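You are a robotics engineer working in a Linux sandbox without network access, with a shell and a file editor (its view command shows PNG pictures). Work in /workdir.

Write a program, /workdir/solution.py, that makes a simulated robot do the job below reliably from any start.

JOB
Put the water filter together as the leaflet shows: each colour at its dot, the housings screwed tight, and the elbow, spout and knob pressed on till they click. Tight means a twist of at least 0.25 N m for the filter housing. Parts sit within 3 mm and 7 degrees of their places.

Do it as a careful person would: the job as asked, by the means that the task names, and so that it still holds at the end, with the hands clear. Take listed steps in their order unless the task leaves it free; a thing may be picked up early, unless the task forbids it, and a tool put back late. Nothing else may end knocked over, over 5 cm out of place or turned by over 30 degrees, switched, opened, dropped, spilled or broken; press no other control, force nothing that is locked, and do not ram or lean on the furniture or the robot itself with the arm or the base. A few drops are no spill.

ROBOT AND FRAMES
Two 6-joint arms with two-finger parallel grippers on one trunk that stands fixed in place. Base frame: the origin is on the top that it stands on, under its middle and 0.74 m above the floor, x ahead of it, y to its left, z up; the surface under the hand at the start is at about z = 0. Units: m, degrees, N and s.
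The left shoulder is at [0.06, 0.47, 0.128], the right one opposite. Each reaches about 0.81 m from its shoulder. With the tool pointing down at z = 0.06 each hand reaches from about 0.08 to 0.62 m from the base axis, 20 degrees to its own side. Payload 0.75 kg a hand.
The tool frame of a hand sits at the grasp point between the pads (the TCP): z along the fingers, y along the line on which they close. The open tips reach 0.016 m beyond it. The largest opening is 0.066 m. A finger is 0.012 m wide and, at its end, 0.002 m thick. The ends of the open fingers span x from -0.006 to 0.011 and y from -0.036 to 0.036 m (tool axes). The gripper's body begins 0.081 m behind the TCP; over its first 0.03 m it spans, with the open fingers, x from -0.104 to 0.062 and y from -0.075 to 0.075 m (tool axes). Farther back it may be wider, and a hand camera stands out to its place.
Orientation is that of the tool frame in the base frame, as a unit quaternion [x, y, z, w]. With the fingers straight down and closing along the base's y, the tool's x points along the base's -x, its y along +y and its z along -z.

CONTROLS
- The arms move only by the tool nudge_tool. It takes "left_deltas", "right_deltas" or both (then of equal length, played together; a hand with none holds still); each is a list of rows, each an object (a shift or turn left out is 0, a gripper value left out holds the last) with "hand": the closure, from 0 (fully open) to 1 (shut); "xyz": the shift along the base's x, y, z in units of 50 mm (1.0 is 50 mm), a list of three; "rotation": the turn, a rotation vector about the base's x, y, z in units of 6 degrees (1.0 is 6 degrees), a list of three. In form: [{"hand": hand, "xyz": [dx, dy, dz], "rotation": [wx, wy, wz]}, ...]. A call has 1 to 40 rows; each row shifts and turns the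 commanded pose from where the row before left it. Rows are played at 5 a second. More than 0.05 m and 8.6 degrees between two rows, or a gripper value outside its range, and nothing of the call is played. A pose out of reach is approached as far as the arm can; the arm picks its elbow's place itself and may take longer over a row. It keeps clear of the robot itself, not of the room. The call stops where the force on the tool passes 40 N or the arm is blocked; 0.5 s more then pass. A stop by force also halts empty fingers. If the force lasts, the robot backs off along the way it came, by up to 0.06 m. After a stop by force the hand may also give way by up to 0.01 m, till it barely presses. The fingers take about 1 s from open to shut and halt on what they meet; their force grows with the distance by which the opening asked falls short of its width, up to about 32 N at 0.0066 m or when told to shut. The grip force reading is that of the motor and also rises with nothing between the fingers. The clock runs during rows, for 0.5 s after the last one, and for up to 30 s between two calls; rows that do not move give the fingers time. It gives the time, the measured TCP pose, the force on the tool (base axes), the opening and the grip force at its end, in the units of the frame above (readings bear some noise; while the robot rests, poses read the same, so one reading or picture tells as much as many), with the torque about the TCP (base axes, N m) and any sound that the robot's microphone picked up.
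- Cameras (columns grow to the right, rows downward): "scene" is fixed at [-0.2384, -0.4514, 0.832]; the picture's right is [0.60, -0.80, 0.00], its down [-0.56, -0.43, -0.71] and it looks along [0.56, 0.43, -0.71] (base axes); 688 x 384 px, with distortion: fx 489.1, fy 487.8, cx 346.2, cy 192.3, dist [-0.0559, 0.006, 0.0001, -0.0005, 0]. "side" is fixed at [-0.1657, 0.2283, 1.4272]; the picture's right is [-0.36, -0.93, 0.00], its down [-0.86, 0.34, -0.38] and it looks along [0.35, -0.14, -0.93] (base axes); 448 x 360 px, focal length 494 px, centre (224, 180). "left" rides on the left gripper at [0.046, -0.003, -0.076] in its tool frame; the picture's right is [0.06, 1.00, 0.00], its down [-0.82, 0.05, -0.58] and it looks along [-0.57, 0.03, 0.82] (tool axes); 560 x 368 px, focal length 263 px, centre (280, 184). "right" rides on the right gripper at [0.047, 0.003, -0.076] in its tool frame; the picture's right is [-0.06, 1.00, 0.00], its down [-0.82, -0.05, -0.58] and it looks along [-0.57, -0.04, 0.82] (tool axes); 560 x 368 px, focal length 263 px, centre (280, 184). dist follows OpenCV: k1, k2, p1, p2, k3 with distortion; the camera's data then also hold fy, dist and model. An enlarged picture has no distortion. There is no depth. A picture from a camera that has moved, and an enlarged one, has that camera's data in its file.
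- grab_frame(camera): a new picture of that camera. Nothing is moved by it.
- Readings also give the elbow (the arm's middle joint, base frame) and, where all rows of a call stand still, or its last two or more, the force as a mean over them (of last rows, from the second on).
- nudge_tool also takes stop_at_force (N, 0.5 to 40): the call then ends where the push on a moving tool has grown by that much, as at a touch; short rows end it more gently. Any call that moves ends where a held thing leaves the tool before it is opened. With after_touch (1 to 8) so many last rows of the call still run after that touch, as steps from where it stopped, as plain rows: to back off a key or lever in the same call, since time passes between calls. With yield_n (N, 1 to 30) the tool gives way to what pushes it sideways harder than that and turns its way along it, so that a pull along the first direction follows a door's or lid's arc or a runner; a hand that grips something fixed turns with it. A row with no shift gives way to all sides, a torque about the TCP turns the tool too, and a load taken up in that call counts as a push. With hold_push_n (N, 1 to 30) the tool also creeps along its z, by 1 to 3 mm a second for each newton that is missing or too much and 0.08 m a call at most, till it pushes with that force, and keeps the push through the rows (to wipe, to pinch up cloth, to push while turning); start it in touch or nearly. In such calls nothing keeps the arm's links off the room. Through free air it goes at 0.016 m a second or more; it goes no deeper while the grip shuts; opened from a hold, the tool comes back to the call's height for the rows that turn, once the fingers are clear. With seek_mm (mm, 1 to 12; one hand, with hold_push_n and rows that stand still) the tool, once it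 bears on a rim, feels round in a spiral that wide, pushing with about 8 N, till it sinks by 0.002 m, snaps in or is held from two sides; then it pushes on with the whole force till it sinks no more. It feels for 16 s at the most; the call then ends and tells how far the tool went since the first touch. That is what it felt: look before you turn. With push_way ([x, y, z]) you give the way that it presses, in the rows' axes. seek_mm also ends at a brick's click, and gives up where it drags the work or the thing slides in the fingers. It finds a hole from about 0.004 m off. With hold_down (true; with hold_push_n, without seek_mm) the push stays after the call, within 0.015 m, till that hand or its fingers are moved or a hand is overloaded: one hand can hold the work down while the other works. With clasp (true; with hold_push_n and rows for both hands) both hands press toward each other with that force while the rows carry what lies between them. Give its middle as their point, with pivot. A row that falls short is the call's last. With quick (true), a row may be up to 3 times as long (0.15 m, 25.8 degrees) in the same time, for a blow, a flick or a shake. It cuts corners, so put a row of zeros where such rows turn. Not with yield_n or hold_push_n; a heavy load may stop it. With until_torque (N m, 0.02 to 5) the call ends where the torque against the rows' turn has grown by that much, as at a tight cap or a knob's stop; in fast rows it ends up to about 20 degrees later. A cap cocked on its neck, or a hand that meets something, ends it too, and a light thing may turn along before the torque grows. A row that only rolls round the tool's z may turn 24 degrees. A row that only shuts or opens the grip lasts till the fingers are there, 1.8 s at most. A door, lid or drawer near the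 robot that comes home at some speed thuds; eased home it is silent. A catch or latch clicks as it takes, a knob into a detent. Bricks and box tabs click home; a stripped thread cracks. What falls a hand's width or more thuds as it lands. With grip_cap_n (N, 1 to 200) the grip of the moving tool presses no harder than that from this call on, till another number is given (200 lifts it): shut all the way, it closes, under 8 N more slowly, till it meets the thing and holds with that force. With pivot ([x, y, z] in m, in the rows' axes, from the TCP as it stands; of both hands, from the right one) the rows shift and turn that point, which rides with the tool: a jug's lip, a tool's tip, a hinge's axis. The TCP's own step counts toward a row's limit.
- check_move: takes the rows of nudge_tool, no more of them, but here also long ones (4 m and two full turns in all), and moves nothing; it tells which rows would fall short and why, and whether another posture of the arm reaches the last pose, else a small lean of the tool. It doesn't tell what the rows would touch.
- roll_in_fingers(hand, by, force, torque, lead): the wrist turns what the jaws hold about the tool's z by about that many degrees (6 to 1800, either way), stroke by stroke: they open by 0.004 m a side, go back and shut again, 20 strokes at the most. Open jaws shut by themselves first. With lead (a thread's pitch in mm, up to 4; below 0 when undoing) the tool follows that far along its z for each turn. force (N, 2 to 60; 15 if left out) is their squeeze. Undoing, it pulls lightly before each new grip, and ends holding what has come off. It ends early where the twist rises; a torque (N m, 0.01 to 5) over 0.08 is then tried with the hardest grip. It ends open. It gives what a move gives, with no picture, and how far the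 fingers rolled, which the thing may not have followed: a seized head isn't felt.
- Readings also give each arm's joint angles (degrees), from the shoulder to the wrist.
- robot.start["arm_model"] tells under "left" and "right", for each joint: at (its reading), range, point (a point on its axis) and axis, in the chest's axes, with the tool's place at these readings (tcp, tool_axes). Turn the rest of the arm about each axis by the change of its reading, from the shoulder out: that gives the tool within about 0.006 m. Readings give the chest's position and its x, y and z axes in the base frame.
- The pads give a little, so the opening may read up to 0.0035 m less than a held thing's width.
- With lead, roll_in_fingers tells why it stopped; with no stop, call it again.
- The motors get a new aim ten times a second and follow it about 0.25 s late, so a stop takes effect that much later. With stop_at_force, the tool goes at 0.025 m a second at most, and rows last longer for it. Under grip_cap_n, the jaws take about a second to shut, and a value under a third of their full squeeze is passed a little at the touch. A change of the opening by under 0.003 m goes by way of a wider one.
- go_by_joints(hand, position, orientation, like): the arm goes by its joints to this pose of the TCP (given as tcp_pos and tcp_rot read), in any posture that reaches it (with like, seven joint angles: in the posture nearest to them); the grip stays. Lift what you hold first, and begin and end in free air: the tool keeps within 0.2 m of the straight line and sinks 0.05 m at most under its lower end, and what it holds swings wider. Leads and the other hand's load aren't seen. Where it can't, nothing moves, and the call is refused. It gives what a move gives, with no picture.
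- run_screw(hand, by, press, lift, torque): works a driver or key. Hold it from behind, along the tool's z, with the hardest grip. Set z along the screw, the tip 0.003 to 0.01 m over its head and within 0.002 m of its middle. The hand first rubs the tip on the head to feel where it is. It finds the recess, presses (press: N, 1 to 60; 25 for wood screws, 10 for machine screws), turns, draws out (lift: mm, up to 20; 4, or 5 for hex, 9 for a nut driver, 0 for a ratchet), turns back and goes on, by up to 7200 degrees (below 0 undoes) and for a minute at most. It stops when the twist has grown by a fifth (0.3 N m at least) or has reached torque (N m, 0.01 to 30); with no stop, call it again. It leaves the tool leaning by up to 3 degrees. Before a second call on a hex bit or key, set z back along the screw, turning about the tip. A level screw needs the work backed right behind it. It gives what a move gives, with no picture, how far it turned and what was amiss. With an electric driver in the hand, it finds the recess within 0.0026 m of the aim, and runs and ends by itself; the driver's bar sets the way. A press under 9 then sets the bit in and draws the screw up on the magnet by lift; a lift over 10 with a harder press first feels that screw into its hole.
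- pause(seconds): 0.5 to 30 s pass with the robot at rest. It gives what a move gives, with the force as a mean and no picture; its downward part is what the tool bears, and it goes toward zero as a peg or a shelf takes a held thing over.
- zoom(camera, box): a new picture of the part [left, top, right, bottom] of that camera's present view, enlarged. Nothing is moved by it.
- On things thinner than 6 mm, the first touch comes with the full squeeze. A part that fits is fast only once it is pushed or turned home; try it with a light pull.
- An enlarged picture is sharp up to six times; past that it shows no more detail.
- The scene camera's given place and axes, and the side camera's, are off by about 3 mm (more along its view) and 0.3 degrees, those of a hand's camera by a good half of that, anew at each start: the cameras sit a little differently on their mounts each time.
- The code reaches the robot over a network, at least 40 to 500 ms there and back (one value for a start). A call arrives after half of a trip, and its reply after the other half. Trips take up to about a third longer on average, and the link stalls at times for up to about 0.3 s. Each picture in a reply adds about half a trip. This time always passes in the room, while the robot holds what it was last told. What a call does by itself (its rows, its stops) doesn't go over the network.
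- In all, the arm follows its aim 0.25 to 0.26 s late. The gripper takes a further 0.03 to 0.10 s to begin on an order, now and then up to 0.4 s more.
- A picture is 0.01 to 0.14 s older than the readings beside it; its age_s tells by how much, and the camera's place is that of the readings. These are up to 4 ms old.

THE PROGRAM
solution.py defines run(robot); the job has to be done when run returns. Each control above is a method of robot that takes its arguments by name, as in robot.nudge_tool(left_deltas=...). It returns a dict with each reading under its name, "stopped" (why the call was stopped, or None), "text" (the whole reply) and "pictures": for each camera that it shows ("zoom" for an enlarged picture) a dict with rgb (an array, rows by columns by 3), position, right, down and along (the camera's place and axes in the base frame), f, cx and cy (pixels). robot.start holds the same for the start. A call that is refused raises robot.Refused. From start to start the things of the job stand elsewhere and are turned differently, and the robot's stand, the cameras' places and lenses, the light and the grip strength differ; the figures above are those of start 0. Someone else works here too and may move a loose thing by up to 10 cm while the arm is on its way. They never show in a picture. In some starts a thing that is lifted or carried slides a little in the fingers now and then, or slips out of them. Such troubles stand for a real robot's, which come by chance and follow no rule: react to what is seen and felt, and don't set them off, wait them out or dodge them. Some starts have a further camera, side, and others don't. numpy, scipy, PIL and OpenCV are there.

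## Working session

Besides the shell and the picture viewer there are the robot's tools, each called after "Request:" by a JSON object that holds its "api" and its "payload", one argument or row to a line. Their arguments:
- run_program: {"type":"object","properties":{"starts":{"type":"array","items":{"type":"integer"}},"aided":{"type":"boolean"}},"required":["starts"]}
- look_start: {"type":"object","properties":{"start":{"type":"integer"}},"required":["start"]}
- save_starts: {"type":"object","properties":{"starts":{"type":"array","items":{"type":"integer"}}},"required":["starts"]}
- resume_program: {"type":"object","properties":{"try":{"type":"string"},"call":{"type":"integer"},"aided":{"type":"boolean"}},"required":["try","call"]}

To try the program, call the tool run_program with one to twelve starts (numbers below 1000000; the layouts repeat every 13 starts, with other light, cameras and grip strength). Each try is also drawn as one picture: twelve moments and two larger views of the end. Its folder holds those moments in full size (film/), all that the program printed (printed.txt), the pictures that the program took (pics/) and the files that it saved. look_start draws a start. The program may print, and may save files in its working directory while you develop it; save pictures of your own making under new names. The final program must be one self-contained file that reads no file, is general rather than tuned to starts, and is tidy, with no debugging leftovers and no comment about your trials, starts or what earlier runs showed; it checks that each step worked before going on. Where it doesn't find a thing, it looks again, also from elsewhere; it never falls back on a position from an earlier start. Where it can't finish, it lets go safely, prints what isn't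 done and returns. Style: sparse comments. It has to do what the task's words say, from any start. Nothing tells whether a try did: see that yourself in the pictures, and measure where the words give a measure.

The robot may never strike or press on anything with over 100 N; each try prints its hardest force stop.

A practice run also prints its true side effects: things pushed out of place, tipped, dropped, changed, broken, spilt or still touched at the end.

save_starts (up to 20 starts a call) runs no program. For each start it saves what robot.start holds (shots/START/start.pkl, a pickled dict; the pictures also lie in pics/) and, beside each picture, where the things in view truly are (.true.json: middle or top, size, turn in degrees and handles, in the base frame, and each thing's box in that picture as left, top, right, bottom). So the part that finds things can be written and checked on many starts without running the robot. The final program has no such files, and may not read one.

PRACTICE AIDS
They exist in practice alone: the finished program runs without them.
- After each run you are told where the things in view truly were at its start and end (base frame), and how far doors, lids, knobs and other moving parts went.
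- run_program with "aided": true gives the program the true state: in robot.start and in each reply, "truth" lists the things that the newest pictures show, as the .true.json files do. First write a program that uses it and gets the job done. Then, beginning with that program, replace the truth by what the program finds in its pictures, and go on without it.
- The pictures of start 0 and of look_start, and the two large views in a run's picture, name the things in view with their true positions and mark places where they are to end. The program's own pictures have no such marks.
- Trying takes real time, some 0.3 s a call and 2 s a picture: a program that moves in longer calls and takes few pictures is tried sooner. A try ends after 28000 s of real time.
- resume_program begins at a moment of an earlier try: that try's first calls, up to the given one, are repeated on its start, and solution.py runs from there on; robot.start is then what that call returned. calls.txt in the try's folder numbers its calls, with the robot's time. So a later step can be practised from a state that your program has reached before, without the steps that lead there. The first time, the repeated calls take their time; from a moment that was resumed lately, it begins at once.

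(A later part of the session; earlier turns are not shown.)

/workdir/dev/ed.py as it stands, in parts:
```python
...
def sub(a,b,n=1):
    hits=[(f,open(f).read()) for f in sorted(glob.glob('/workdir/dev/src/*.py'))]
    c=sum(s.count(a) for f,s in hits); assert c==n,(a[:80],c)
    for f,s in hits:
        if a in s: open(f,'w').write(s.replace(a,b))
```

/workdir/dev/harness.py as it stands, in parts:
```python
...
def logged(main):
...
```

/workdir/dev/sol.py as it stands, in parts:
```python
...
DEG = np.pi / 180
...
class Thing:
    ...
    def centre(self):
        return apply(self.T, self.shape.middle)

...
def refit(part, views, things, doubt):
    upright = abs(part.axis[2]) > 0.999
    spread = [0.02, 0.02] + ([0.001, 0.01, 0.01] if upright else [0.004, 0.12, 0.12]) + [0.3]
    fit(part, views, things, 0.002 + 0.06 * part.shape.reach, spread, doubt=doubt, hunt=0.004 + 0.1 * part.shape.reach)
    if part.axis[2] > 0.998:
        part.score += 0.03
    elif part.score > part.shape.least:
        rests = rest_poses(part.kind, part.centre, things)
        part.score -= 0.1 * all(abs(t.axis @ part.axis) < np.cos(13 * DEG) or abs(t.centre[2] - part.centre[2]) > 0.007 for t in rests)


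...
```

```bash
cd /workdir/dev; cat src/i_*.py src/j_*.py
```

```text
# ---------------------------------------------------------------- choosing grips

# How far above its foot (mm) the fingers may take each part; the first is the best.
GRIP_HEIGHTS = {'seal': (0,), 'washer': (0,), 'cap': (6,), 'housing': (68, 78, 52), 'flow limiter': (13.5,), 'check valve': (13.5,),
                'elbow': (18, 26), 'spout': (26, 18), 'knob': (11,), 'sediment cartridge': (42, 52),
                'carbon cartridge': (42, 52), 'mineral cartridge': (42, 52)}
PITCHES = np.array([0, 8, 15, 22, 29, 36, 44, 52, 60, 68, -10, -20, -30, -40]) * DEG
TWISTS = np.arange(0, 360, 15) * DEG
LIFT = 0.02


def gripping(shape, pitch, height):
    """The tool's pose in the frame of a part that it holds; flat rings are taken with the tips at their foot."""
    R, lean = downward(0, pitch), np.sin(pitch)
    if height == 0:
        return pose(R, UP * (4.7 - 4 * abs(lean)) * abs(lean) * MM - R @ (TIP + [4 * MM * lean, 0, 0]))
    return pose(R, UP * height * MM - R @ (TIP - UP * 3 * MM))


def aligned(shape, T, like):
    """The pose T, a round part's being twisted about its axis to be nearest to like."""
    M = T[:3, :3].T @ like[:3, :3]
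    return T if len(shape.tube) else T @ pose(rot_z(np.arctan2(M[1, 0] - M[0, 1], M[0, 0] + M[1, 1])))


def opening(shape):
    return min(2 * shape.radius + 0.014, OPEN)


def backed(T, distance):
    return moved(T, -distance * T[:3, 2])


def stand_off(part, tool):
    """How far back from a grip the fingers are clear of the part, and the camera sees it well."""
    points = apply(inv(tool) @ part.T, part.shape.hull)
    return max(TIP[2] - points[np.abs(points[:, 0]) < 0.03, 2].min() + 0.016, 0.04)


class Site:
    """A pose at which a part is taken or put down; it comes to or leaves it straight down or up, by rise."""

    def __init__(self, rig, part, T, rise=LIFT, turnable=True):
        self.part, self.rise, self.turnable, self.costs = Thing(part.kind, T), rise + part.shape.slide, turnable, {}
        self.tried = [tool for tool in rig.tried if norm(tool[:3, 3] - self.part.centre) < 0.06]
        self.obstacles = Obstacles(rig.board, rig.things(rig.board, part))

    def cost(self, arm, grip, twists):
        """The cost of the best way for the hand to be here with that grip, and the tool's pose for it."""
        key = arm.side, grip.tobytes(), tuple(twists)
        if key not in self.costs:
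            options, best = [], (np.inf, None)
            for twist in twists:
                T = self.part.T @ pose(rot_z(twist)) @ grip
                q = arm.solve(T, exact=False) if T[2, 2] < -0.3 else None
                if q is not None:
                    near = np.minimum(q - JOINT_LOW, JOINT_HIGH - q)
                    skew = abs(T[2, 1]) if self.part.axis[2] < 0.99 else 0
                    failed = sum(norm(T[:3, :3] - tool[:3, :3]) < 0.5 for tool in self.tried)
                    options.append((0.6 * np.exp(-near / (8 * DEG)).sum() + 0.04 * (q[3] ** 2 + q[5] ** 2) + 8 * skew ** 2 + failed, T))
            for cost, T in sorted(options, key=lambda o: o[0]):
                if cost >= best[0]:
                    break
                best = min(best, (cost + self.crowding(arm, T), T), key=lambda o: o[0])
            self.costs[key] = best
        return self.costs[key]

    def crowding(self, arm, T):
        back, worst = stand_off(self.part, T), 0
        poses = [moved(T, UP * 3 * MM), backed(T, back), moved(T, UP * self.rise), backed(T, back / 2), backed(T, back / 5)]
        path = [arm.solve(p, exact=False) for p in poses]
        if any(q is None or np.abs(q - path[0]).max() > 60 * DEG for q in path):
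            return np.inf
        for i, q in enumerate(path):
            balls = arm.balls(q, opening(self.part.shape))
            room = self.obstacles.clearance(balls)
            fingers, body = room[-len(FINGER_BALLS):], room[:-len(FINGER_BALLS)].min()
            if i == 0:
                lifted = self.obstacles.clearance(balls[-len(FINGER_BALLS):] + [0, 0, 4 * MM, 0])
                fingers = np.where(lifted - fingers > 3.9 * MM, fingers + 4 * MM * (fingers > 2.3 * MM), fingers)
            if fingers.min() < 1.5 * MM or body < 3 * MM or arm.folded(balls) < 0.005:
                return np.inf
            worst = max(worst, 2 * np.exp(-fingers.min() / (2 * MM)) + 2 * np.exp(-body / (6 * MM)))
        return worst


def grips_for(part):
    """Grips as (cost, the tool's pose in the part's frame, the twists that are left free)."""
    shape, grips = part.shape, []
    for (i, height), pitch in itertools.product(enumerate(GRIP_HEIGHTS[part.kind]), PITCHES):
        cost, grip = 0.15 * i + (pitch / (35 * DEG)) ** 2 * (1 if pitch > 0 else 1.5), gripping(shape, pitch, height)
        hand = np.vstack([HAND_BALLS, finger_balls(2 * shape.radius + 0.004)])
        for twist in TWISTS if len(shape.tube) else (0,):
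            T = pose(rot_z(twist)) @ grip
            balls = placed(T, hand)
            tube = (norm(balls[:, None, :3] - shape.tube[:, :3], axis=2) - balls[:, 3:] - shape.tube[:, 3]).min(initial=1)
            beside, above = norm(balls[:, :2], axis=1) - shape.radius, balls[:, 2] - shape.height
            if tube > 4 * MM and (np.maximum(beside, above) - balls[:, 3]).min() > 0:
                grips.append((cost + np.exp(-tube / (4 * MM)), T, (0,) if len(shape.tube) else TWISTS))
    return grips


class Move:
    """One grip that carries a part from a site to another."""

    def __init__(self, cost=np.inf, arm=None, start=None, take=None, end=None, put=None):
        self.cost, self.arm, self.start, self.take, self.end, self.put = cost, arm, start, take, end, put


def best_move(arms, grips, starts, end, weight=1.0):
    best = Move()
    for (cost, grip, twists), arm, start in itertools.product(sorted(grips, key=lambda g: g[0]), arms, starts):
        if weight * cost < best.cost:
            first, take = start.cost(arm, grip, twists)
            if weight * cost + first < best.cost:
                second, put = end.cost(arm, grip, TWISTS if end.turnable else twists)
                if weight * cost + first + second < best.cost:
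                    best = Move(weight * cost + first + second, arm, start, take, end, put)
    return best


def plan_strokes(rig, part):
    """The arm, the grip and the run of its twists, clockwise, that turn the standing part best."""
    site, best = Site(rig, part, pose(None, part.T[:3, 3])), (0, None)
    for arm, pitch in itertools.product(rig.arms.values(), np.arange(0, 30, 4) * DEG):
        grip, runs = gripping(part.shape, pitch, 75), [[]]
        for twist in heading(part.centre - SHOULDER[arm.side]) + np.arange(90, -91, -15) * DEG:
            q = arm.solve(site.part.T @ pose(rot_z(twist)) @ grip, exact=False)
            if q is not None and q[2] > 40 * DEG and arm.clearance(q, site.obstacles, OPEN) > 0.008:
                runs[-1].append(twist)
            else:
                runs.append([])
        run = max(runs, key=len)
        best = max(best, ((len(run) - 1) * np.exp(-pitch / (25 * DEG)), (arm, grip, run)), key=lambda option: option[0])
    if best[1] is None:
        raise Trouble(f'there is no room to turn the {part.kind}')
    return best[1]


def spare_spots(rig, part, places, count):
    """Level spots with free room, within easy reach of the arms nearest to the places."""
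    grid = np.mgrid[0.08:0.52:0.02, -0.42:0.43:0.02, 0:0:1j].reshape(3, -1).T
    levels = ground(rig.board, grid[:, None] + (part.shape.radius + 0.012) * circle(8))
    grid[:, 2] = levels[:, 0]
    grid = grid[np.ptp(levels, axis=1) == 0]
    room = free_room(grid, rig.things(part), rig.board) - part.shape.radius
    shoulders = [min(SHOULDER.values(), key=lambda s: norm(s - p)) for p in places]
    cost = sum(np.maximum(np.abs(norm((grid - s)[:, :2], axis=1) - 0.39) - 0.09, 0) for s in shoulders)
    cost += 1.5 * np.maximum(0.07 - room, 0) + 0.03 * norm(grid - places[0], axis=1)
    cost[room < 0.018] = np.inf
    spots = []
    while len(spots) < count and cost.min() < np.inf:
        spots.append(grid[cost.argmin()])
        cost[norm(grid - spots[-1], axis=1) < 0.05] = np.inf
    return spots


def plan(rig, part, seat, rise):
    """The next move that brings the part toward its seat: straight there, or by way of a spare spot."""
    shape, arms, grips = part.shape, list(rig.arms.values()), grips_for(part)
    poses = [part.T, flipped(shape, part.T)] if shape.two_ended else [part.T]
    starts = [Site(rig, part, T) for T in poses if T[2, 2] > -0.5]
    end = Site(rig, part, seat, rise, turnable=False)
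    care = 5 if part.kind == 'washer' else 2
    best = best_move(arms, grips, starts, end, care)
    total = best.cost
    if total > 1.6:
        for spot in spare_spots(rig, part, (part.centre, seat[:3, 3]), 7):
            middle = Site(rig, part, pose(None, spot))
            first = best_move(arms, grips, starts, middle, 0.2)
            if first.cost + 1 < total:
                turned = first.put @ inv(first.take) @ first.start.part.T
                cost = first.cost + 1 + best_move(arms, grips, [Site(rig, part, turned)], end, care).cost
                if cost < total:
                    best, total = first, cost
    best.final, best.cost = best.end is end, total
    return best


# ---------------------------------------------------------------- handling parts

class Handling(Survey):
    def close_up(self, arm, part):
        """A picture from the hand and an enlargement of the part in it."""
        wide = self.picture(arm.side)
        return wide, self.enlarged(wide, part.centre, 0.008 + 1.1 * part.shape.reach)

    def sight_part(self, arm, part, reach):
        """Refines a loose part's pose from where the hand is."""
        wide, close = self.close_up(arm, part)
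        before, others = part.T, self.things(part)
        edges = Edges(wide, part, others)
        if reach > 0.005 and len(edges) > 12:
            spot = wide.project(part.centre)[0] + edges.best_shift(reach)[0]
            part.T = moved(part.T, wide.on_level(spot, part.centre[2]) - part.centre)
        tilt = 0.02 if part.axis[2] > 0.998 else 0.1
        spread, anchor = [0.008, 0.008, 0.002, tilt, tilt, 0.2], part.T
        fit(part, [wide], others, 0.005, spread, anchor)
        fit(part, [close], others, 0.002, spread, anchor)
        part.T = aligned(part.shape, part.T, before)
        self.note('sight', part.kind, part.score, (part.T[:3, 3] - before[:3, 3]) * 1e3, 'z', part.T[2, 3] * 1e3, 'tilt', angle_between(part.axis, UP) / DEG, view=close, thing=part) #D
        if part.score < part.shape.close * 0.7 ** self.doubts(part):
            part.T = before
            raise Trouble(f'the {part.kind} is not where it was')

    def sight_held(self, arm, view):
        """Measures how the part sits in the fingers, where it may have slid or swung."""
        part, tool = arm.held, self.calibration.tool(arm.side, view.q)
        anchor, others, tips = tool @ arm.grasp, self.things(part), apply(tool, TIP)
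        axes = np.c_[unit(np.cross(tool[:3, 1], anchor[:3, 2])), tool[:3, 1], anchor[:3, 2]]

        def settled(slide, swing):
            guess = moved(pose(rot(tool[:3, 1] * swing * DEG), tips) @ pose(None, -tips) @ anchor, -UP * slide)
            option = part.at(guess)
            for reach in (0.004, 0.0015):
                fit(option, [view], others, reach, [0.004, 0.001, 0.004, 1.5 * DEG, 8 * DEG, 8 * DEG], guess, axes)
            return option

        best = settled(0, 0)
        if best.score < max(0.45, 0.75 * part.score):
            slips = [settled(slide, swing) for slide in np.arange(0, 0.4 * part.shape.height, 0.005) for swing in (0, -15, 15, -32, 32)]
            best = max([best] + [t for t in slips if t.score > best.score + 0.1], key=lambda t: t.score)
        part.T, part.score, part.edges = best.T, best.score, best.edges
        self.note('held', part.kind, part.score, axes.T @ (part.centre - apply(anchor, part.shape.middle)) * 1e3, axes.T @ rot_vector(part.T[:3, :3] @ anchor[:3, :3].T) / DEG, view=view, thing=part) #D
        arm.grasp = inv(tool) @ part.T

    def local_base(self, view):
        """The base's pose as this one picture shows it, so that the arm's own errors cancel."""
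        for spread, reach in ((0.7 * MM, 0.005), (0.01, 0.02)):
            self.calibration.loosen_base(spread)
            if self.sight_base(view, reach):
                break
        else:
            self.note('nobase', view=view, thing=self.base) #D
            raise Trouble('the base is not where it was')
        base = self.base.at(self.base.T)
        fit(base, [view], self.things(self.base), 0.003, np.r_[[0.002] * 3, [0.2 * DEG] * 2, 0.4 * DEG])
        self.note('base', base.score, self.calibration.surprise, (base.T[:3, 3] - self.base.T[:3, 3]) * 1e3, self.calibration.x[44:47], view=view, thing=base) #D
        return base

    def misfit(self, arm, part, place):
        """How far the part is from that place on the base, as a shift and a turn; None if it is not to be seen there."""
        part.T = self.base.T @ place
        wide, close = self.close_up(arm, part)
        base = self.local_base(wide)
        close.refresh()
        part.T = anchor = base.T @ place
        for reach in (0.004, 0.0015):
            fit(part, [close], [base] + self.things(part, self.base), reach, [0.001, 0.001, 0.005, 0.1, 0.1, 0.2], anchor)
        off = log_pose(inv(anchor) @ part.T)
        self.note('seated', part.kind, part.score, off[:3] * 1e3, off[3:] / DEG, view=close, thing=part) #D
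        return off if part.score > 0.85 * part.shape.close else None

    def pick(self, arm, part, take):
        grip = inv(part.T) @ take
        self.park(self.other(arm))
        arm.grip(opening(part.shape))
        self.travel(arm, arm.solve(backed(take, stand_off(part, take))))
        self.sight_part(arm, part, 0.015)
        near = max(stand_off(part, part.T @ grip) - 0.03, 0.012)
        arm.line(backed(part.T @ grip, near))
        self.sight_part(arm, part, 0.003)
        take = part.T @ grip
        self.tried.append(take)
        arm.line(moved(take, UP * 4 * MM), 0.008)
        arm.trim(TIP, apply(take, TIP), 1.2 * MM)
        miss = arm.lower(TIP, apply(take, TIP) - UP * MM * (part.shape.height < 0.007), 0.004, steer=False)
        if miss > 4 * MM:
            raise Trouble(f'the fingers do not get down to the {part.kind}')
        before = (arm.T[:3, 3] - take[:3, 3]) * 1e3 #D
        arm.grip(0)
        self.note('grip', miss * 1e3, before, (arm.T[:3, 3] - take[:3, 3]) * 1e3, 'gap', arm.gap * 1e3, self.robot.last[arm.side + '_grip_force']) #D
        arm.grasp = inv(arm.T) @ part.T
        arm.grasp[1, 3] -= apply(arm.grasp, (0, 0, inv(arm.grasp)[2, 3]))[1]
        arm.held = part
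        if arm.holds():
            arm.line(moved(arm.T, UP * max(0.02, self.depth(part) + 0.008)), 0.008)
        if not arm.holds():
            raise Trouble(f'the {part.kind} is not in the fingers')
        self.tried.pop()

    def depth(self, part):
        """How far the part must rise to be off whatever pin of the base it sits on."""
        low = apply(part.T, part.shape.hull)[:, 2].min()
        cones = self.base.shape.cones
        under = norm(apply(self.base.T, cones[:, :3])[:, :2] - part.T[:2, 3], axis=1) < part.shape.radius
        return cones[under, 3].max(initial=0) + self.base.T[2, 3] - low

    def carrying(self, arm, T):
        """The tool's pose that has the held part at T."""
        return aligned(arm.held.shape, T, arm.T @ arm.grasp) @ inv(arm.grasp)

    def bring(self, arm, T, rise):
        """Carries the held part to above T, and measures how it sits in the fingers."""
        self.travel(arm, arm.solve(moved(T @ inv(arm.grasp), UP * (rise + arm.held.shape.slide))))
        wide, close = self.close_up(arm, arm.held)
        self.sight_held(arm, close)
        return wide

    def let_go(self, arm):
        part, arm.held = arm.held, None
        arm.grip(opening(part.shape))
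        arm.line(backed(arm.T, stand_off(part, arm.T)), 0.01)

    def set_down(self, arm, T):
        part = arm.held
        self.bring(arm, T, LIFT)
        arm.line(self.carrying(arm, moved(T, UP * 6 * MM)), 0.006)
        arm.lower(apply(arm.grasp, (0, 0, 0)), T[:3, 3] - UP * MM, 0.004, steer=False, patience=0.005)
        part.T = aligned(part.shape, pose(T[:3, :3], np.r_[part.T[:2, 3], T[2, 3]]), part.T)
        self.let_go(arm)

    def put_aside(self, arm):
        """Stands the held part on a spare spot; if it sits too far askew for that, lays it there as it comes."""
        part = arm.held
        self.lift_clear(arm)
        spots = spare_spots(self, part, (part.centre, SHOULDER[arm.side]), 7)
        upright = [Site(self, part, pose(None, spot)).cost(arm, inv(arm.grasp), TWISTS) for spot in spots]
        _, put = min(upright, key=lambda option: option[0], default=(0, None))
        if put is not None:
            return self.set_down(arm, put @ arm.grasp)
        for spot, pitch in itertools.product(spots, (0, 20, 40)):
            T = resting(part.kind, downward(heading(spot - SHOULDER[arm.side]), pitch * DEG) @ arm.grasp[:3, :3], spot, spot[2] + 0.004).T
            if Site(self, part, T).cost(arm, inv(arm.grasp), (0,))[1] is not None:
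                return self.set_down(arm, T)
        raise Trouble(f'there is no room to put the {part.kind} down')

    def enter(self, arm, T, entry):
        """Lowers the held part till its foot is just past the entry of its seat T; True if it got there."""
        part, foot = arm.held, apply(arm.grasp, (0, 0, 0))
        goal = self.carrying(arm, moved(T, UP * (entry + 8 * MM)))
        shift = goal[:3, 3] - arm.T[:3, 3]
        if norm(shift[:2]) > 0.005 or abs(shift[2]) > 0.007 or norm(log_pose(inv(goal) @ arm.T)[3:]) > 2 * DEG:
            arm.line(goal, 0.006)
        gate = T[:3, 3] + UP * (entry + 4.5 * MM)
        arm.lower(foot, gate, 0.004)
        arm.trim(foot, gate)
        left = arm.lower(foot, T[:3, 3] + UP * (entry - 3.5 * MM), 0.004, patience=0.007)
        self.note('enter', left * 1e3, (part.T[:3, 3] - T[:3, 3]) * 1e3, angle_between(part.axis, T[:3, 2]) / DEG, arm.force) #D
        return left < 2 * MM

    def start_in(self, arm, seat, end):
        """Brings the held part to its seat and starts it there; returns the seat's pose as the hand sees it."""
        part = arm.held
        wide, lean, aside = self.bring(arm, end, seat.rise), np.zeros(3), np.zeros(3)
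        self.tried.append(end @ inv(arm.grasp))
        for _ in range(4):
            T = moved(self.local_base(wide).T @ seat.place, aside)
            entered = self.enter(arm, T, seat.entry)
            before = part.T
            self.sight_held(arm, self.close_up(arm, part)[1])
            tipping = (part.axis - before[:3, 2]) * [1, 1, 0]
            if entered and norm(tipping) < 7 * DEG and part.T[2, 3] - before[2, 3] < 2.5 * MM:
                self.tried.pop()
                return T
            lean, aside = lean + tipping, aside - 0.9 * MM * unit(tipping) * (norm(tipping) > 2.5 * DEG)
            arm.line(moved(arm.T, UP * 0.014), 0.006)
            if norm(lean) > 12 * DEG:
                break
            wide, close = self.close_up(arm, part)
            self.sight_held(arm, close)
        raise Trouble(f'the {part.kind} does not go in')
```

```bash
cd /workdir/dev; cat src/k_*.py; cat harness.py ed.py build.sh t4.py
```

```text
# ---------------------------------------------------------------- the job

CARTRIDGES = {-85: 'sediment cartridge', 0: 'carbon cartridge', 85: 'mineral cartridge'}
PRESSED = ('elbow', 'spout', 'knob')
PITCH = 2 * MM
TIGHT, TIGHT_ENOUGH = 0.34, 0.27  # N m beyond the wrist's own friction


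class Seat:
    """A part's place on the base (mm, degrees); it meets its guide at entry above that, and is free of all at rise."""

    def __init__(self, kind, x, y, z, entry, rise=0, yaw=0):
        self.kind, self.place = kind, pose(rot_z(yaw * DEG), np.array([x, y, z]) * MM)
        self.entry, self.rise = entry * MM, (max(entry, rise) + 9) * MM
        self.done, self.tries = False, 0
        self.part, self.lift = None, 0.0  # a housing that is on but not yet tight, and how high it stands


def leaflet_steps():
    return [[Seat('seal', x, 31, 27, 12.5, 35) for x in CARTRIDGES],
            [Seat('washer', x, 31, 39.5, 22.5) for x in CARTRIDGES],
            [Seat(kind, x, 31, 45, 17) for x, kind in CARTRIDGES.items()],
            [Seat('cap', x, 31, 100, 7) for x in CARTRIDGES],
            [Seat('housing', x, 31, 31, 81) for x in (0, -85, 85)],
            [Seat('flow limiter', -100, -42, 34, 8.5), Seat('check valve', 100, -42, 34, 8.5)],
            [Seat('elbow', -100, -42, 26.5, 15.7, 26, 180), Seat('spout', 100, -42, 26.5, 15.7, 26)],
            [Seat('knob', 0, -42, 27, 13)]]


class Job(Handling):
    def __init__(self, robot):
        super().__init__(robot)
        self.steps = leaflet_steps()
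        self.seats = sum(self.steps, [])
        self.busy, self.upset = None, False

    def mark(self, seat, done):
        """Notes whether a seat is filled; what is in place counts as part of the base."""
        seat.done, seat.part = done, None
        self.placed, self.base.shape = [Thing(s.kind, s.place) for s in self.seats if s.done], BASE
        for part in self.placed:
            self.base.shape = self.base.shape.joined(part.shape, part.T)

    def sits(self, arm, seat, part):
        """Whether the part is seen on its seat; a housing may still stand high on its thread."""
        housing = part.kind == 'housing'
        off = self.misfit(arm, part, moved(seat.place, UP * seat.lift))
        if off is None or norm(off[:2]) > 2.5 * MM or norm(off[3:5]) > 5.5 * DEG:
            return False
        if housing:
            seat.lift += off[2]
        return -2 * MM < seat.lift < 8 * MM if housing else norm(off[:3]) < 2.8 * MM

    def accept(self, seat, part):
        if part.kind == 'housing' and seat.part is None:
            seat.part = part
        else:
            self.parts.remove(part)
            self.mark(seat, True)
            self.note('DONE', seat.kind) #D
        self.busy = None

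    def fill(self, seat):
        """Moves a part onto the seat, or to a spare spot from which that is easier."""
        loose = [t for t in self.parts if t.kind == seat.kind and all(s.part is not t for s in self.seats)]
        if not loose:
            raise Trouble(f'no {seat.kind} is to be seen')
        move, part = min([(plan(self, t, self.base.T @ seat.place, seat.rise), t) for t in loose], key=lambda m: m[0].cost)
        self.busy, arm = part, move.arm
        if arm is None:
            raise Trouble(f'no grip on the {seat.kind} is within reach')
        self.note('PLAN', seat.kind, seat.place[:2, 3] * 1e3, arm.side, move.final, move.cost, angle_between(move.take[:3, 2], -UP) / DEG, angle_between(move.put[:3, 2], -UP) / DEG, part.centre * 1e3) #D
        part.T = move.start.part.T
        end = move.put @ inv(move.take) @ part.T
        self.pick(arm, part, move.take)
        if not move.final:
            return self.set_down(arm, end)
        self.sounds = ''
        T = self.start_in(arm, seat, end)
        foot = apply(arm.grasp, (0, 0, 0))
        if part.kind == 'housing':
            self.enter(arm, T, 9 * MM)
            seat.lift = 5.5 * MM
        elif part.kind in PRESSED:
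            self.press_on(arm, foot, T)
        elif part.kind != 'washer':
            left = arm.lower(foot, T[:3, 3] - UP * 1.5 * MM, 0.005, steer=False, patience=0.007)
            self.note('down', left * 1e3 - 1.5, arm.force) #D
        self.let_go(arm)
        if not self.sits(arm, seat, part) and 'snap' not in self.sounds:
            raise Trouble(f'the {part.kind} is not in its seat')
        self.accept(seat, part)

    def press_on(self, arm, foot, T):
        arm.lower(foot, T[:3, 3] + UP * 4 * MM, 0.004, steer=False, patience=0.004)
        for _ in range(9):
            if 'snap' in self.sounds:
                return
            arm.plumb(-UP * 3 * MM, foot)
            self.note('press', (apply(arm.T, foot) - T[:3, 3]) * 1e3, arm.force) #D
        if 'snap' not in self.sounds:
            raise Trouble(f'the {arm.held.kind} does not click')

    def screw(self, seat):
        """Turns the housing stroke by stroke, and at the end by little, till it is tight."""
        self.busy = part = seat.part
        arm, grip, twists = plan_strokes(self, part)
        first, last = twists[0], twists[-1]
        self.note('strokes', arm.side, angle_between(grip[:3, 2], -UP) / DEG, (first - last) / DEG) #D

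        def tool(twist):
            return pose(rot_z(twist), part.T[:3, 3]) @ grip

        def turn(start, stop, down=0.0, free=True):
            angles = np.linspace(start, stop, int(np.ceil(abs(stop - start) / (15.1 * DEG))) + 2)[1:]
            arm.sweep((moved(tool(a), -UP * down) for a in angles), free=free)

        self.park(self.other(arm))
        arm.grip(OPEN)
        at = middle = (first + last) / 2
        self.travel(arm, arm.solve(backed(tool(at), 0.035)))
        self.sight_part(arm, part, 0.008)
        arm.line(tool(at), 0.008)
        left, idle, peak, slips = seat.lift / PITCH * 360 * DEG, [0.1], 0.0, 0
        while peak < TIGHT and slips < 3 and left > -450 * DEG:
            turn(at, first)
            self.sight_upright(arm, part)
            arm.lower(TIP, apply(tool(first), TIP) + UP * 3 * MM, 0.005)
            arm.trim(TIP, apply(tool(first), TIP) - UP * 3 * MM, 1.5 * MM)
            arm.grip(0)
            at, width, loads = first, arm.gap, [0.0, 0.0]
            down = tool(0)[2, 3] - arm.T[2, 3] + (4 if len(idle) == 1 else 2) * MM
            while at > last + DEG and peak < TIGHT:
                step = min((60 if left > 230 * DEG else 10) * DEG, at - last)
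                turn(at, at - step, down, free=False)
                at, left = at - step, left - step
                self.note('  turn', left / DEG, arm.twist, arm.force, (apply(arm.T, TIP) - apply(tool(at), TIP)) * 1e3, arm.gap * 1e3) #D
                loads.append(arm.twist - np.median(idle))
                idle += [arm.twist] * int(left > 170 * DEG)
                peak = max(peak, loads[-1])
                if arm.gap < width - 0.8 * MM or 0.2 < loads[-3] > loads[-1] - 0.015:
                    slips += peak > 0.15
                    break
            arm.grip(OPEN)
        turn(at, middle)
        arm.line(backed(arm.T, 0.04), 0.01)
        seat.lift = max(0.0, left / (360 * DEG) * PITCH)
        self.note('screwed', peak, slips, left / DEG) #D
        if not self.sits(arm, seat, part) or seat.lift > 2 * MM or peak < TIGHT_ENOUGH:
            raise Trouble('the housing is not tight')
        self.accept(seat, part)

    def sight_upright(self, arm, part):
        """Follows a housing, and the base under it, between the open fingers."""
        view, before = self.picture(arm.side), part.T
        fit(part, [view], self.things(part), 0.004, [0.003, 0.003, 0.001, 0.003, 0.003, 0.01])
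        self.note('upright', part.score, (part.T[:3, 3] - before[:3, 3]) * 1e3, view=view, thing=part) #D
        if part.score < 0.85 * part.shape.close:
            raise Trouble(f'the {part.kind} is not where it was')
        self.calibration.x[self.calibration.base][:2] += 0.7 * (part.T[:2, 3] - before[:2, 3])
        self.calibration.loosen_base(norm(part.T[:2, 3] - before[:2, 3]))
        self.base.T = self.calibration.base_pose()

    def free_hands(self):
        for arm in self.arms.values():
            if arm.holds():
                self.put_aside(arm)
            elif arm.gap < OPEN - 0.003 or apply(arm.T, TIP)[2] < TALLEST:
                arm.held = None
                arm.grip(max(arm.gap, opening(self.busy.shape)) if self.busy else OPEN)
                with contextlib.suppress(Trouble):
                    arm.line(backed(arm.T, 0.03), 0.01)
            self.lift_clear(arm)
            arm.grip(OPEN)

    def check_base(self):
        """Looks at each seat that a loose part may have left or fallen into."""
        self.locate_base()
        for column in {tuple(s.place[:2, 3]) for s in self.seats}:
            seats = [s for s in self.seats if tuple(s.place[:2, 3]) == column]
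            filled = sum(s.done for s in seats)
            if filled < len(seats) and seats[filled].kind in self.missing() and seats[filled].kind not in PRESSED:
                if self.check_seat(seats[filled]):
                    continue
            for seat in seats[:filled][::-1]:
                if seat.kind in PRESSED or seat.kind == 'housing' or self.check_seat(seat):
                    break

    def check_seat(self, seat):
        part, was_done = Thing(seat.kind, self.base.T @ seat.place), seat.done
        arm = self.nearest(part.centre)
        self.mark(seat, False)
        try:
            for turn in (0, 70)[:1 + was_done]:
                self.look(arm, part.centre, 0.24, turn=turn, below=16)
                seat.lift = 3 * MM * (seat.kind == 'housing')
                if self.sits(arm, seat, part):
                    self.parts.append(part)
                    self.accept(seat, part)
                    return True
        except Trouble:
            self.mark(seat, was_done)
            raise
        return False

    def recover(self):
        """Frees the hands, checks the base and finds what has gone astray."""
        kept = any(arm.holds() for arm in self.arms.values())
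        spot = self.base.centre if self.busy is None else self.busy.centre
        self.free_hands()
        if self.busy in self.parts and not kept:
            self.parts.remove(self.busy)
            self.lost.append(self.busy)
            for seat in self.seats:
                seat.part = None if seat.part is self.busy else seat.part
        if (np.abs(apply(inv(self.base.T), spot)[:2]) < BASE.box[:2] + 0.06).all():
            with self.warily():
                self.check_base()
        self.search(spot)
        self.busy, self.upset = None, False

    def assemble(self):
        for _ in range(120):
            waiting = next((step for step in self.steps if not all(s.done for s in step)), None)
            if waiting is None:
                return
            seat = min((s for s in waiting if not s.done), key=lambda s: s.tries // 5)
            seat.tries += 1
            if seat.tries > 24:
                return
            try:
                if self.upset:
                    self.recover()
                elif seat.part:
                    self.screw(seat)
                else:
                    self.fill(seat)
            except Trouble as trouble:
                print(f'Trouble: {trouble}.')
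                self.note('TROUBLE', trouble, *[np.r_[apply(a.T, TIP) * 1e3, a.gap * 1e3] for a in self.arms.values()]) #D
                self.upset = True
            self.robot.progress(self) #D

    def withdraw(self):
        with contextlib.suppress(Trouble):
            self.free_hands()
        for arm in self.arms.values():
            with contextlib.suppress(Trouble):
                self.park(arm)


def run(robot):
    job = Job(robot)
    try:
        job.survey()
        job.assemble()
    except Trouble as trouble:
        print(f'Trouble: {trouble}.')
    job.withdraw()
    undone = [seat.kind for seat in job.seats if not seat.done]
    print('Not done: ' + ', '.join(undone) if undone else 'The filter is put together.')
"""dev only: records the robot's replies, logs to out.txt"""
import os, sys, pickle, time, contextlib, traceback, copy, numpy as np, cv2
np.set_printoptions(suppress=True,linewidth=220,precision=3)
class Refused(Exception): pass
def pack(r):
    r=dict(r); r['pictures']={k:{**p,'rgb':cv2.imencode('.png',np.asarray(p['rgb']),[cv2.IMWRITE_PNG_COMPRESSION,1])[1]} for k,p in (r.get('pictures') or {}).items()}; return r
def unpack(r):
    r=dict(r); r['pictures']={k:{**p,'rgb':cv2.imdecode(p['rgb'],1)} for k,p in r['pictures'].items()}; return r
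class Rec:
    def __init__(s,robot):
        s.robot=robot; s.start=robot.start; s.Refused=robot.Refused; s.n=0; s.f=open('rec.pkl','wb'); pickle.dump(('start',{},pack(robot.start)),s.f); s.last=robot.start; s.clock=0
    def note(s,*words,view=None,thing=None,others=()):
        tag=''
        if view is not None:
            import ds,os
            s.k=s.__dict__.get('k',0)+1; tag=f'[{s.k}]'; os.makedirs('fits',exist_ok=True)
            cv2.imwrite(f'fits/{s.k:03d}_{words[0]}.jpg',ds.show(view,[thing] if thing else []),[cv2.IMWRITE_JPEG_QUALITY,88])
            v=copy.copy(view); v.calibration=None; v.maps={}; v.rgb=cv2.imencode('.jpg',v.rgb,[cv2.IMWRITE_JPEG_QUALITY,97])[1]; v.hidden=cv2.imencode('.png',v.hidden)[1]
            lite=lambda t:(t.kind,t.T.copy(),t.shape.given if t.kind=='base' else None,t.score)
            with open('notes.pkl','ab') as g: pickle.dump((s.k,words[0],v,lite(thing),[lite(t) for t in others if t is not thing and not (t.kind==thing.kind=='base')]),g)
        f=lambda w:np.array2string(w.astype(float),precision=1 if np.abs(w).max()>1.6 or len(w)!=3 or w[0]<.2 else 3,separator=',').replace(' ','') if isinstance(w,np.ndarray) else f'{w:.2f}' if isinstance(w,(float,np.floating)) else w
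        print(f'{s.n}@{s.clock:.0f}{tag}',*map(f,words))
    def progress(s,job):
        checkpoint(job,f'c{s.n}',True)
    def __getattr__(s,name):
        if name.startswith('__'): raise AttributeError(name)
        def call(**k):
            r=getattr(s.robot,name)(**k); s.n+=1; s.last=r; s.clock=r.get('clock',s.clock); pickle.dump((name,k,pack(r)),s.f); s.f.flush(); return r
        return call
def records(d):
    out=[]
    with open(d+'/rec.pkl','rb') as f:
        while True:
            try: out.append(pickle.load(f))
            except Exception: return out
def save(obj,name,rig):
    r=rig.robot; rig.robot=None
    try: pickle.dump(obj,open(name,'wb'))
    finally: rig.robot=r
def logged(main):
    def run(robot):
        t=time.process_time()
        with open('out.txt','w',buffering=1) as f, contextlib.redirect_stdout(f):
            try: res=main(Rec(robot))
            except Exception: res=traceback.format_exc()[-600:]; print(traceback.format_exc())
        print(res,'cpu',round(time.process_time()-t))
    return run

def checkpoint(rig,name,quiet=False):
    for t in rig.things()+rig.lost+[rig.busy]:
        if t: t.edges=[]
    fixed=rig.fixed; rig.fixed={k:copy.copy(v) for k,v in fixed.items()}
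    for v in rig.fixed.values(): v.rgb=v.hidden=None
    os.makedirs('ck',exist_ok=True); save((rig,rig.robot.n),'ck/'+name+'.ck',rig); rig.fixed=fixed; print('ck',name)
def restore(path,robot):
    rig,n=pickle.load(open('/workdir/runs/'+path+'.ck','rb')); rig.robot=robot; robot.n=n
    import sol
    for t in rig.parts: t.shape=sol.SHAPES[t.kind]
    for t in rig.lost: t.shape=sol.SHAPES[t.kind]
    rig.mark(rig.seats[0],rig.seats[0].done)
    for a in rig.arms.values(): a.read(robot.start); a.sync()
    return rig

class Replay:
    """plays recorded replies back; pictures are matched in order"""
    Refused=Refused
    def __init__(s,run):
        s.R=records('/workdir/runs/'+run); s.start=unpack(s.R[0][2]); s.i=0
    def __getattr__(s,name):
        if name.startswith('__'): raise AttributeError(name)
        def call(**k):
            if name in('zoom','grab_frame'):
                s.i+=1
                while s.i<len(s.R) and s.R[s.i][0]!=name: s.i+=1
                if s.i>=len(s.R): raise SystemExit
            elif s.i+1>=len(s.R): raise SystemExit
            elif s.R[s.i+1][0]==name: s.i+=1
            return unpack(s.R[s.i][2])
        return call

def notes(run):
    import sol
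    def thing(kind,T,given,score):
        t=sol.Thing(kind,T); t.score=score
        if given: t.shape=sol.Shape(given[0],given[1],given[2] or None,sol.PLATE)
        return t
    with open((run if run.startswith('/') else '/workdir/runs/'+run)+'/notes.pkl','rb') as f:
        while True:
            try: k,tag,v,t,o=pickle.load(f)
            except EOFError: return
            v.rgb=cv2.imdecode(v.rgb,1); v.hidden=cv2.imdecode(v.hidden,0)
            yield k,tag,v,thing(*t),[thing(*x) for x in o]
import glob
def sub(a,b,n=1):
    hits=[(f,open(f).read()) for f in sorted(glob.glob('/workdir/dev/src/*.py'))]
    c=sum(s.count(a) for f,s in hits); assert c==n,(a[:80],c)
    for f,s in hits:
        if a in s: open(f,'w').write(s.replace(a,b))
#!/bin/bash
cat /workdir/dev/src/[a-z]_*.py > /workdir/dev/sol.py
grep -v '#D$' /workdir/dev/sol.py > /workdir/dev/release.py
from ds import *
import sys,os
WANT={'housing':3,'cap':3,'mineral cartridge':1,'washer':3,'flow limiter':1,'check valve':1,'carbon cartridge':1,'seal':3,'knob':1,'sediment cartridge':1,'elbow':1,'spout':1}
only=sys.argv[2].split(',') if len(sys.argv)>2 else None
for s in eval(sys.argv[1]):
    rig,views=dataset(s); t0=time.time(); tr=truth(s)
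    if only: views=[v for v in views if v.camera in only]
    for v in views: v.maps={}; v.hide_balls(STAND); v.balance(rig.things())
    fit(rig.board,views,[rig.base,rig.leaflet],0.008,LEVEL,doubt=0.002)
    out=[]
    for k,n in WANT.items():
        f=find_parts(k,n,views,rig.things(),[],(TABLE_LOW,TABLE_HIGH),bool(int(os.environ.get("ASTRAY",0)))); rig.parts+=f
        for t in f:
            c=[x for x in tr if k in x['name'] and norm(np.array(x['centre'])-t.centre)<.03]
            tilt=round(angle_between(t.axis,UP)/DEG)
            if c:
                e=norm(np.array(c[0]['centre'])-t.centre)*1e3; bad=e>8 or abs(min(tilt,180-tilt)-min(c[0]['tilt'],180-c[0]['tilt']))>8 or t.score<.33
                out.append(f"{k[:4]}:{t.score:.2f}"+(f"!e{e:.0f},t{tilt}/{c[0]['tilt']}" if bad else ''))
            else: out.append(f"{k[:4]}:{t.score:.2f}?"+(f't{tilt}' if tilt>2 else ''))
        if len(f)<n: out.append(f'MISSING-{k}')
    print(s,rig.board.T[:2,3],round(time.time()-t0),'s',*out,flush=True)
    for v in views: v.maps={}
    pickle.dump((rig,views),open(f'/tmp/found{s}.pkl','wb'))
```

```bash
cd /workdir/dev; cat > e.py <<'EOF'
from ed import sub
sub("""        part.score -= 0.1 * all(abs(t.axis @ part.axis) < np.cos(13 * DEG) or abs(t.centre[2] - part.centre[2]) > 0.007 for t in rests)""",
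"""        afloat = all(abs(t.axis @ part.axis) < np.cos(18 * DEG) or abs(t.centre[2] - part.centre[2]) > 0.009 for t in rests)
        part.score -= afloat * min(0.1, 0.7 * (part.score - part.shape.least))""")
EOF
python e.py && ./build.sh && cat > ../solution.py <<'EOF'
import sys; sys.path.insert(0,'/workdir/dev')
import sol, harness
run = harness.logged(sol.run)
EOF
cp ../solution.py /workdir/dev/devrun.py; (time python t4.py "[0,4,9]") 2>&1 | tail -8
```

```text
0 [0.367 0.02 ] 31 s hous:0.73? hous:0.63 hous:0.60? cap:0.62 cap:0.62 cap:0.43 mine:0.56 wash:0.52 wash:0.52 wash:0.34 flow:0.40 chec:0.36 carb:0.82 seal:0.74 seal:0.56 seal:0.54 knob:0.58?t34 sedi:0.78 elbo:0.58?t86 spou:0.75?
4 [0.309 0.015] 16 s hous:0.65 hous:0.63? hous:0.57?t90 cap:0.63 cap:0.44 cap:0.36 mine:0.47!e9,t90/90 wash:0.46 wash:0.30!e6,t0/0 wash:0.30!e6,t27/29 flow:0.36 chec:0.49 carb:0.75 seal:0.65 seal:0.63 seal:0.58 knob:0.76? sedi:0.76 elbo:0.70? spou:0.77?
9 [0.365 0.018] 17 s hous:0.70 hous:0.65? hous:0.57?t90 cap:0.67 cap:0.64 cap:0.59 mine:0.56 wash:0.55 wash:0.55 wash:0.53 flow:0.43 chec:0.34 carb:0.82 seal:0.81 seal:0.64 seal:0.61 knob:0.60?t90 sedi:0.77 elbo:0.76? spou:0.71?

real	1m4.360s
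user	1m5.320s
sys	0m0.817s
```

Request:
{"api": "run_program", "payload": {
  "starts": [1,2,7,10]
}}

```text
start 1: the program ran to its end; ended at 987 s after 1246 calls; force stops 0; side effects: wf seal0 is still touched; picture: runs/036_start1/film.png
truly, at the start (base frame, m): filter base middle [0.405, 0.015, 0.043], turned -90.0 degrees; housing seal middle [0.157, 0.114, 0.003], turned 165.0 degrees; cartridge washer middle [0.493, 0.211, 0.015], turned 81.0 degrees; sediment cartridge middle [0.502, 0.307, 0.043], turned -86.0 degrees; cartridge cap middle [0.122, -0.162, 0.006], turned 111.0 degrees; housing seal middle [0.261, 0.208, 0.015], turned -63.0 degrees; cartridge washer middle [0.416, 0.292, 0.015], turned -12.0 degrees; carbon cartridge middle [0.43, 0.396, 0.043], turned -85.0 degrees; cartridge cap middle [0.346, -0.473, 0.006], turned 174.0 degrees; housing seal middle [0.274, 0.11, 0.015], turned -153.0 degrees; cartridge washer middle [0.102, 0.226, 0.003], turned 176.0 degrees; mineral cartridge middle [0.17, 0.209, 0.031], turned -23.0 degrees; cartridge cap middle [0.529, -0.349, 0.013], turned 129.0 degrees; flow limiter middle [0.202, -0.027, 0.009], turned -26.0 degrees; check valve middle [0.235, -0.239, 0.021], turned -54.0 degrees; filter housing middle [0.45, -0.175, 0.057], turned -90.0 degrees
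truly, at the end (base frame, m): filter base middle [0.405, 0.015, 0.043], turned -90.0 degrees; housing seal middle [0.373, -0.465, 0.284], turned 59.0 degrees; cartridge washer middle [0.493, 0.211, 0.015], turned 81.0 degrees; sediment cartridge middle [0.502, 0.307, 0.043], turned -86.0 degrees; cartridge cap middle [0.122, -0.162, 0.006], turned 111.0 degrees; housing seal middle [0.434, 0.101, 0.041], turned -67.0 degrees; cartridge washer middle [0.416, 0.292, 0.015], turned -12.0 degrees; carbon cartridge middle [0.43, 0.396, 0.043], turned -85.0 degrees; cartridge cap middle [0.346, -0.473, 0.006], turned 174.0 degrees; housing seal middle [0.435, 0.016, 0.041], turned -141.0 degrees; cartridge washer middle [0.102, 0.226, 0.003], turned 176.0 degrees; mineral cartridge middle [0.17, 0.209, 0.031], turned -23.0 degrees; cartridge cap middle [0.529, -0.349, 0.013], turned 129.0 degrees; flow limiter middle [0.202, -0.027, 0.009], turned -26.0 degrees; check valve middle [0.235, -0.239, 0.021], turned -54.0 degrees; filter housing middle [0.45, -0.175, 0.057], turned -90.0 degrees
None cpu 99

start 2: the program ran to its end; ended at 1720 s after 1345 calls; force stops 0; side effects: none; picture: runs/036_start2/film.png
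truly, at the start (base frame, m): filter base middle [0.388, 0.036, 0.043], turned -95.0 degrees; housing seal middle [0.413, 0.385, 0.015], turned -175.0 degrees; cartridge washer middle [0.083, 0.054, 0.003], turned 156.0 degrees; sediment cartridge middle [0.382, 0.221, 0.043], turned 101.0 degrees; cartridge cap middle [0.149, -0.063, 0.013], turned -21.0 degrees; housing seal middle [0.04, 0.314, 0.003], turned 167.0 degrees; cartridge washer middle [0.274, 0.145, 0.015], turned 22.0 degrees; carbon cartridge middle [0.463, 0.318, 0.043], turned 96.0 degrees; cartridge cap middle [0.232, -0.441, 0.006], turned -150.0 degrees; housing seal middle [0.201, 0.278, 0.015], turned 4.0 degrees; mineral cartridge middle [0.258, 0.442, 0.031], turned 89.0 degrees; cartridge cap middle [0.159, -0.337, 0.015], turned -155.0 degrees; flow limiter middle [0.277, -0.071, 0.021], turned -144.0 degrees; check valve middle [0.371, -0.143, 0.021], turned -82.0 degrees; filter housing middle [0.264, -0.186, 0.057], turned 18.0 degrees; filter housing middle [0.419, -0.245, 0.057], turned 4.0 degrees
truly, at the end (base frame, m): filter base middle [0.389, 0.04, 0.043], turned -95.0 degrees; housing seal middle [0.427, 0.123, 0.04], turned -168.0 degrees; cartridge washer middle [0.412, -0.047, 0.054], turned 161.0 degrees; sediment cartridge middle [0.426, 0.122, 0.088], turned 96.0 degrees; cartridge cap middle [0.426, 0.122, 0.118], turned 102.0 degrees; housing seal middle [0.412, -0.047, 0.04], turned 35.0 degrees; cartridge washer middle [0.427, 0.122, 0.054], turned 35.0 degrees; carbon cartridge middle [0.419, 0.038, 0.088], turned 63.0 degrees; cartridge cap middle [0.42, 0.038, 0.118], turned 18.0 degrees; housing seal middle [0.419, 0.038, 0.04], turned 5.0 degrees;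 cartridge washer middle [0.42, 0.038, 0.054], turned -174.0 degrees; mineral cartridge middle [0.413, -0.047, 0.088], turned -72.0 degrees; cartridge cap middle [0.412, -0.047, 0.118], turned 109.0 degrees; filter housing middle [0.426, 0.122, 0.087], turned 51.0 degrees; filter housing middle [0.419, 0.037, 0.087], turned 57.0 degrees; filter housing middle [0.412, -0.047, 0.087], turned 110.0 degrees
None cpu 77

start 7: the program ran to its end; ended at 1162 s after 1116 calls; force stops 0; side effects: none; picture: runs/036_start7/film.png
truly, at the start (base frame, m): filter base middle [0.384, 0.12, 0.043], turned -99.0 degrees; housing seal middle [0.248, 0.177, 0.015], turned -5.0 degrees; cartridge washer middle [0.157, -0.106, 0.003], turned 145.0 degrees; sediment cartridge middle [0.461, 0.374, 0.043], turned -176.0 degrees; cartridge cap middle [0.249, 0.069, 0.018], turned 160.0 degrees; housing seal middle [0.318, 0.469, 0.003], turned -10.0 degrees; cartridge washer middle [0.208, 0.407, 0.011], turned 40.0 degrees; carbon cartridge middle [0.491, 0.464, 0.031], turned -53.0 degrees; cartridge cap middle [0.374, -0.416, 0.006], turned 16.0 degrees; housing seal middle [0.52, 0.298, 0.013], turned 175.0 degrees; cartridge washer middle [0.607, 0.324, 0.003], turned 88.0 degrees; mineral cartridge middle [0.236, 0.329, 0.043], turned -33.0 degrees; cartridge cap middle [0.269, -0.238, 0.018], turned -107.0 degrees; flow limiter middle [0.311, 0.376, 0.021], turned 152.0 degrees; check valve middle [0.158, -0.224, 0.007], turned -56.0 degrees; filter housing middle [0.476, -0.175, 0.057], turned 93.0 degrees
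truly, at the end (base frame, m): filter base middle [0.379, 0.124, 0.043], turned -98.0 degrees; housing seal middle [0.42, 0.205, 0.04], turned 18.0 degrees; cartridge washer middle [0.409, 0.119, 0.054], turned -164.0 degrees; sediment cartridge middle [0.42, 0.204, 0.088], turned 159.0 degrees; cartridge cap middle [0.42, 0.204, 0.118], turned -167.0 degrees; housing seal middle [0.409, 0.12, 0.04], turned -50.0 degrees; cartridge washer middle [0.398, 0.036, 0.054], turned -98.0 degrees; carbon cartridge middle [0.409, 0.12, 0.088], turned -84.0 degrees; cartridge cap middle [0.408, 0.12, 0.118], turned 27.0 degrees; housing seal middle [0.398, 0.036, 0.041], turned 137.0 degrees; cartridge washer middle [0.42, 0.204, 0.054], turned -6.0 degrees; mineral cartridge middle [0.398, 0.036, 0.088], turned -7.0 degrees; cartridge cap middle [0.398, 0.036, 0.118], turned -5.0 degrees; flow limiter middle [0.31, 0.377, 0.021], turned 152.0 degrees; filter housing middle [0.409, 0.12, 0.087], turned 160.0 degrees; filter housing middle [0.398, 0.035, 0.088], turned 98.0 degrees
None cpu 73

start 10: the program ran to its end; ended at 1813 s after 1842 calls; force stops 2, the hardest at 40 N; side effects: none; picture: runs/036_start10/film.png
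truly, at the start (base frame, m): filter base middle [0.405, 0.015, 0.043], turned -90.0 degrees; housing seal middle [0.197, 0.149, 0.01], turned 0.0 degrees; cartridge washer middle [0.392, 0.322, 0.015], turned 77.0 degrees; sediment cartridge middle [0.428, 0.457, 0.031], turned 28.0 degrees; cartridge cap middle [0.23, 0.018, 0.018], turned -17.0 degrees; housing seal middle [0.308, 0.32, 0.015], turned -133.0 degrees; cartridge washer middle [0.627, 0.306, 0.003], turned -153.0 degrees; carbon cartridge middle [0.313, 0.451, 0.031], turned 142.0 degrees; cartridge cap middle [0.379, -0.466, 0.006], turned -80.0 degrees; housing seal middle [0.215, 0.404, 0.011], turned -147.0 degrees; cartridge washer middle [0.487, 0.3, 0.015], turned 149.0 degrees; mineral cartridge middle [0.495, 0.221, 0.043], turned 0.0 degrees; cartridge cap middle [0.334, -0.355, 0.018], turned -180.0 degrees; flow limiter middle [0.426, 0.186, 0.021], turned 87.0 degrees; check valve middle [0.349, -0.149, 0.021], turned -119.0 degrees; filter housing middle [0.45, -0.175, 0.057], turned -90.0 degrees
truly, at the end (base frame, m): filter base middle [0.399, 0.021, 0.043], turned -87.0 degrees; housing seal middle [0.429, 0.022, 0.04], turned 134.0 degrees; cartridge washer middle [0.423, 0.107, 0.054], turned 56.0 degrees; sediment cartridge middle [0.424, 0.107, 0.088], turned -15.0 degrees; cartridge cap middle [0.423, 0.108, 0.118], turned 7.0 degrees; housing seal middle [0.424, 0.107, 0.04], turned -143.0 degrees; cartridge washer middle [0.433, -0.063, 0.054], turned 104.0 degrees; carbon cartridge middle [0.429, 0.023, 0.088], turned 98.0 degrees; cartridge cap middle [0.433, -0.062, 0.118], turned -30.0 degrees; housing seal middle [0.433, -0.063, 0.041], turned -120.0 degrees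; cartridge washer middle [0.429, 0.022, 0.054], turned 127.0 degrees; mineral cartridge middle [0.433, -0.063, 0.088], turned -52.0 degrees; cartridge cap middle [0.429, 0.022, 0.118], turned 162.0 degrees; flow limiter middle [0.426, 0.187, 0.021], turned 87.0 degrees; check valve middle [0.349, -0.148, 0.021], turned -119.0 degrees; filter housing middle [0.429, 0.022, 0.087], turned -40.0 degrees
None cpu 128
```

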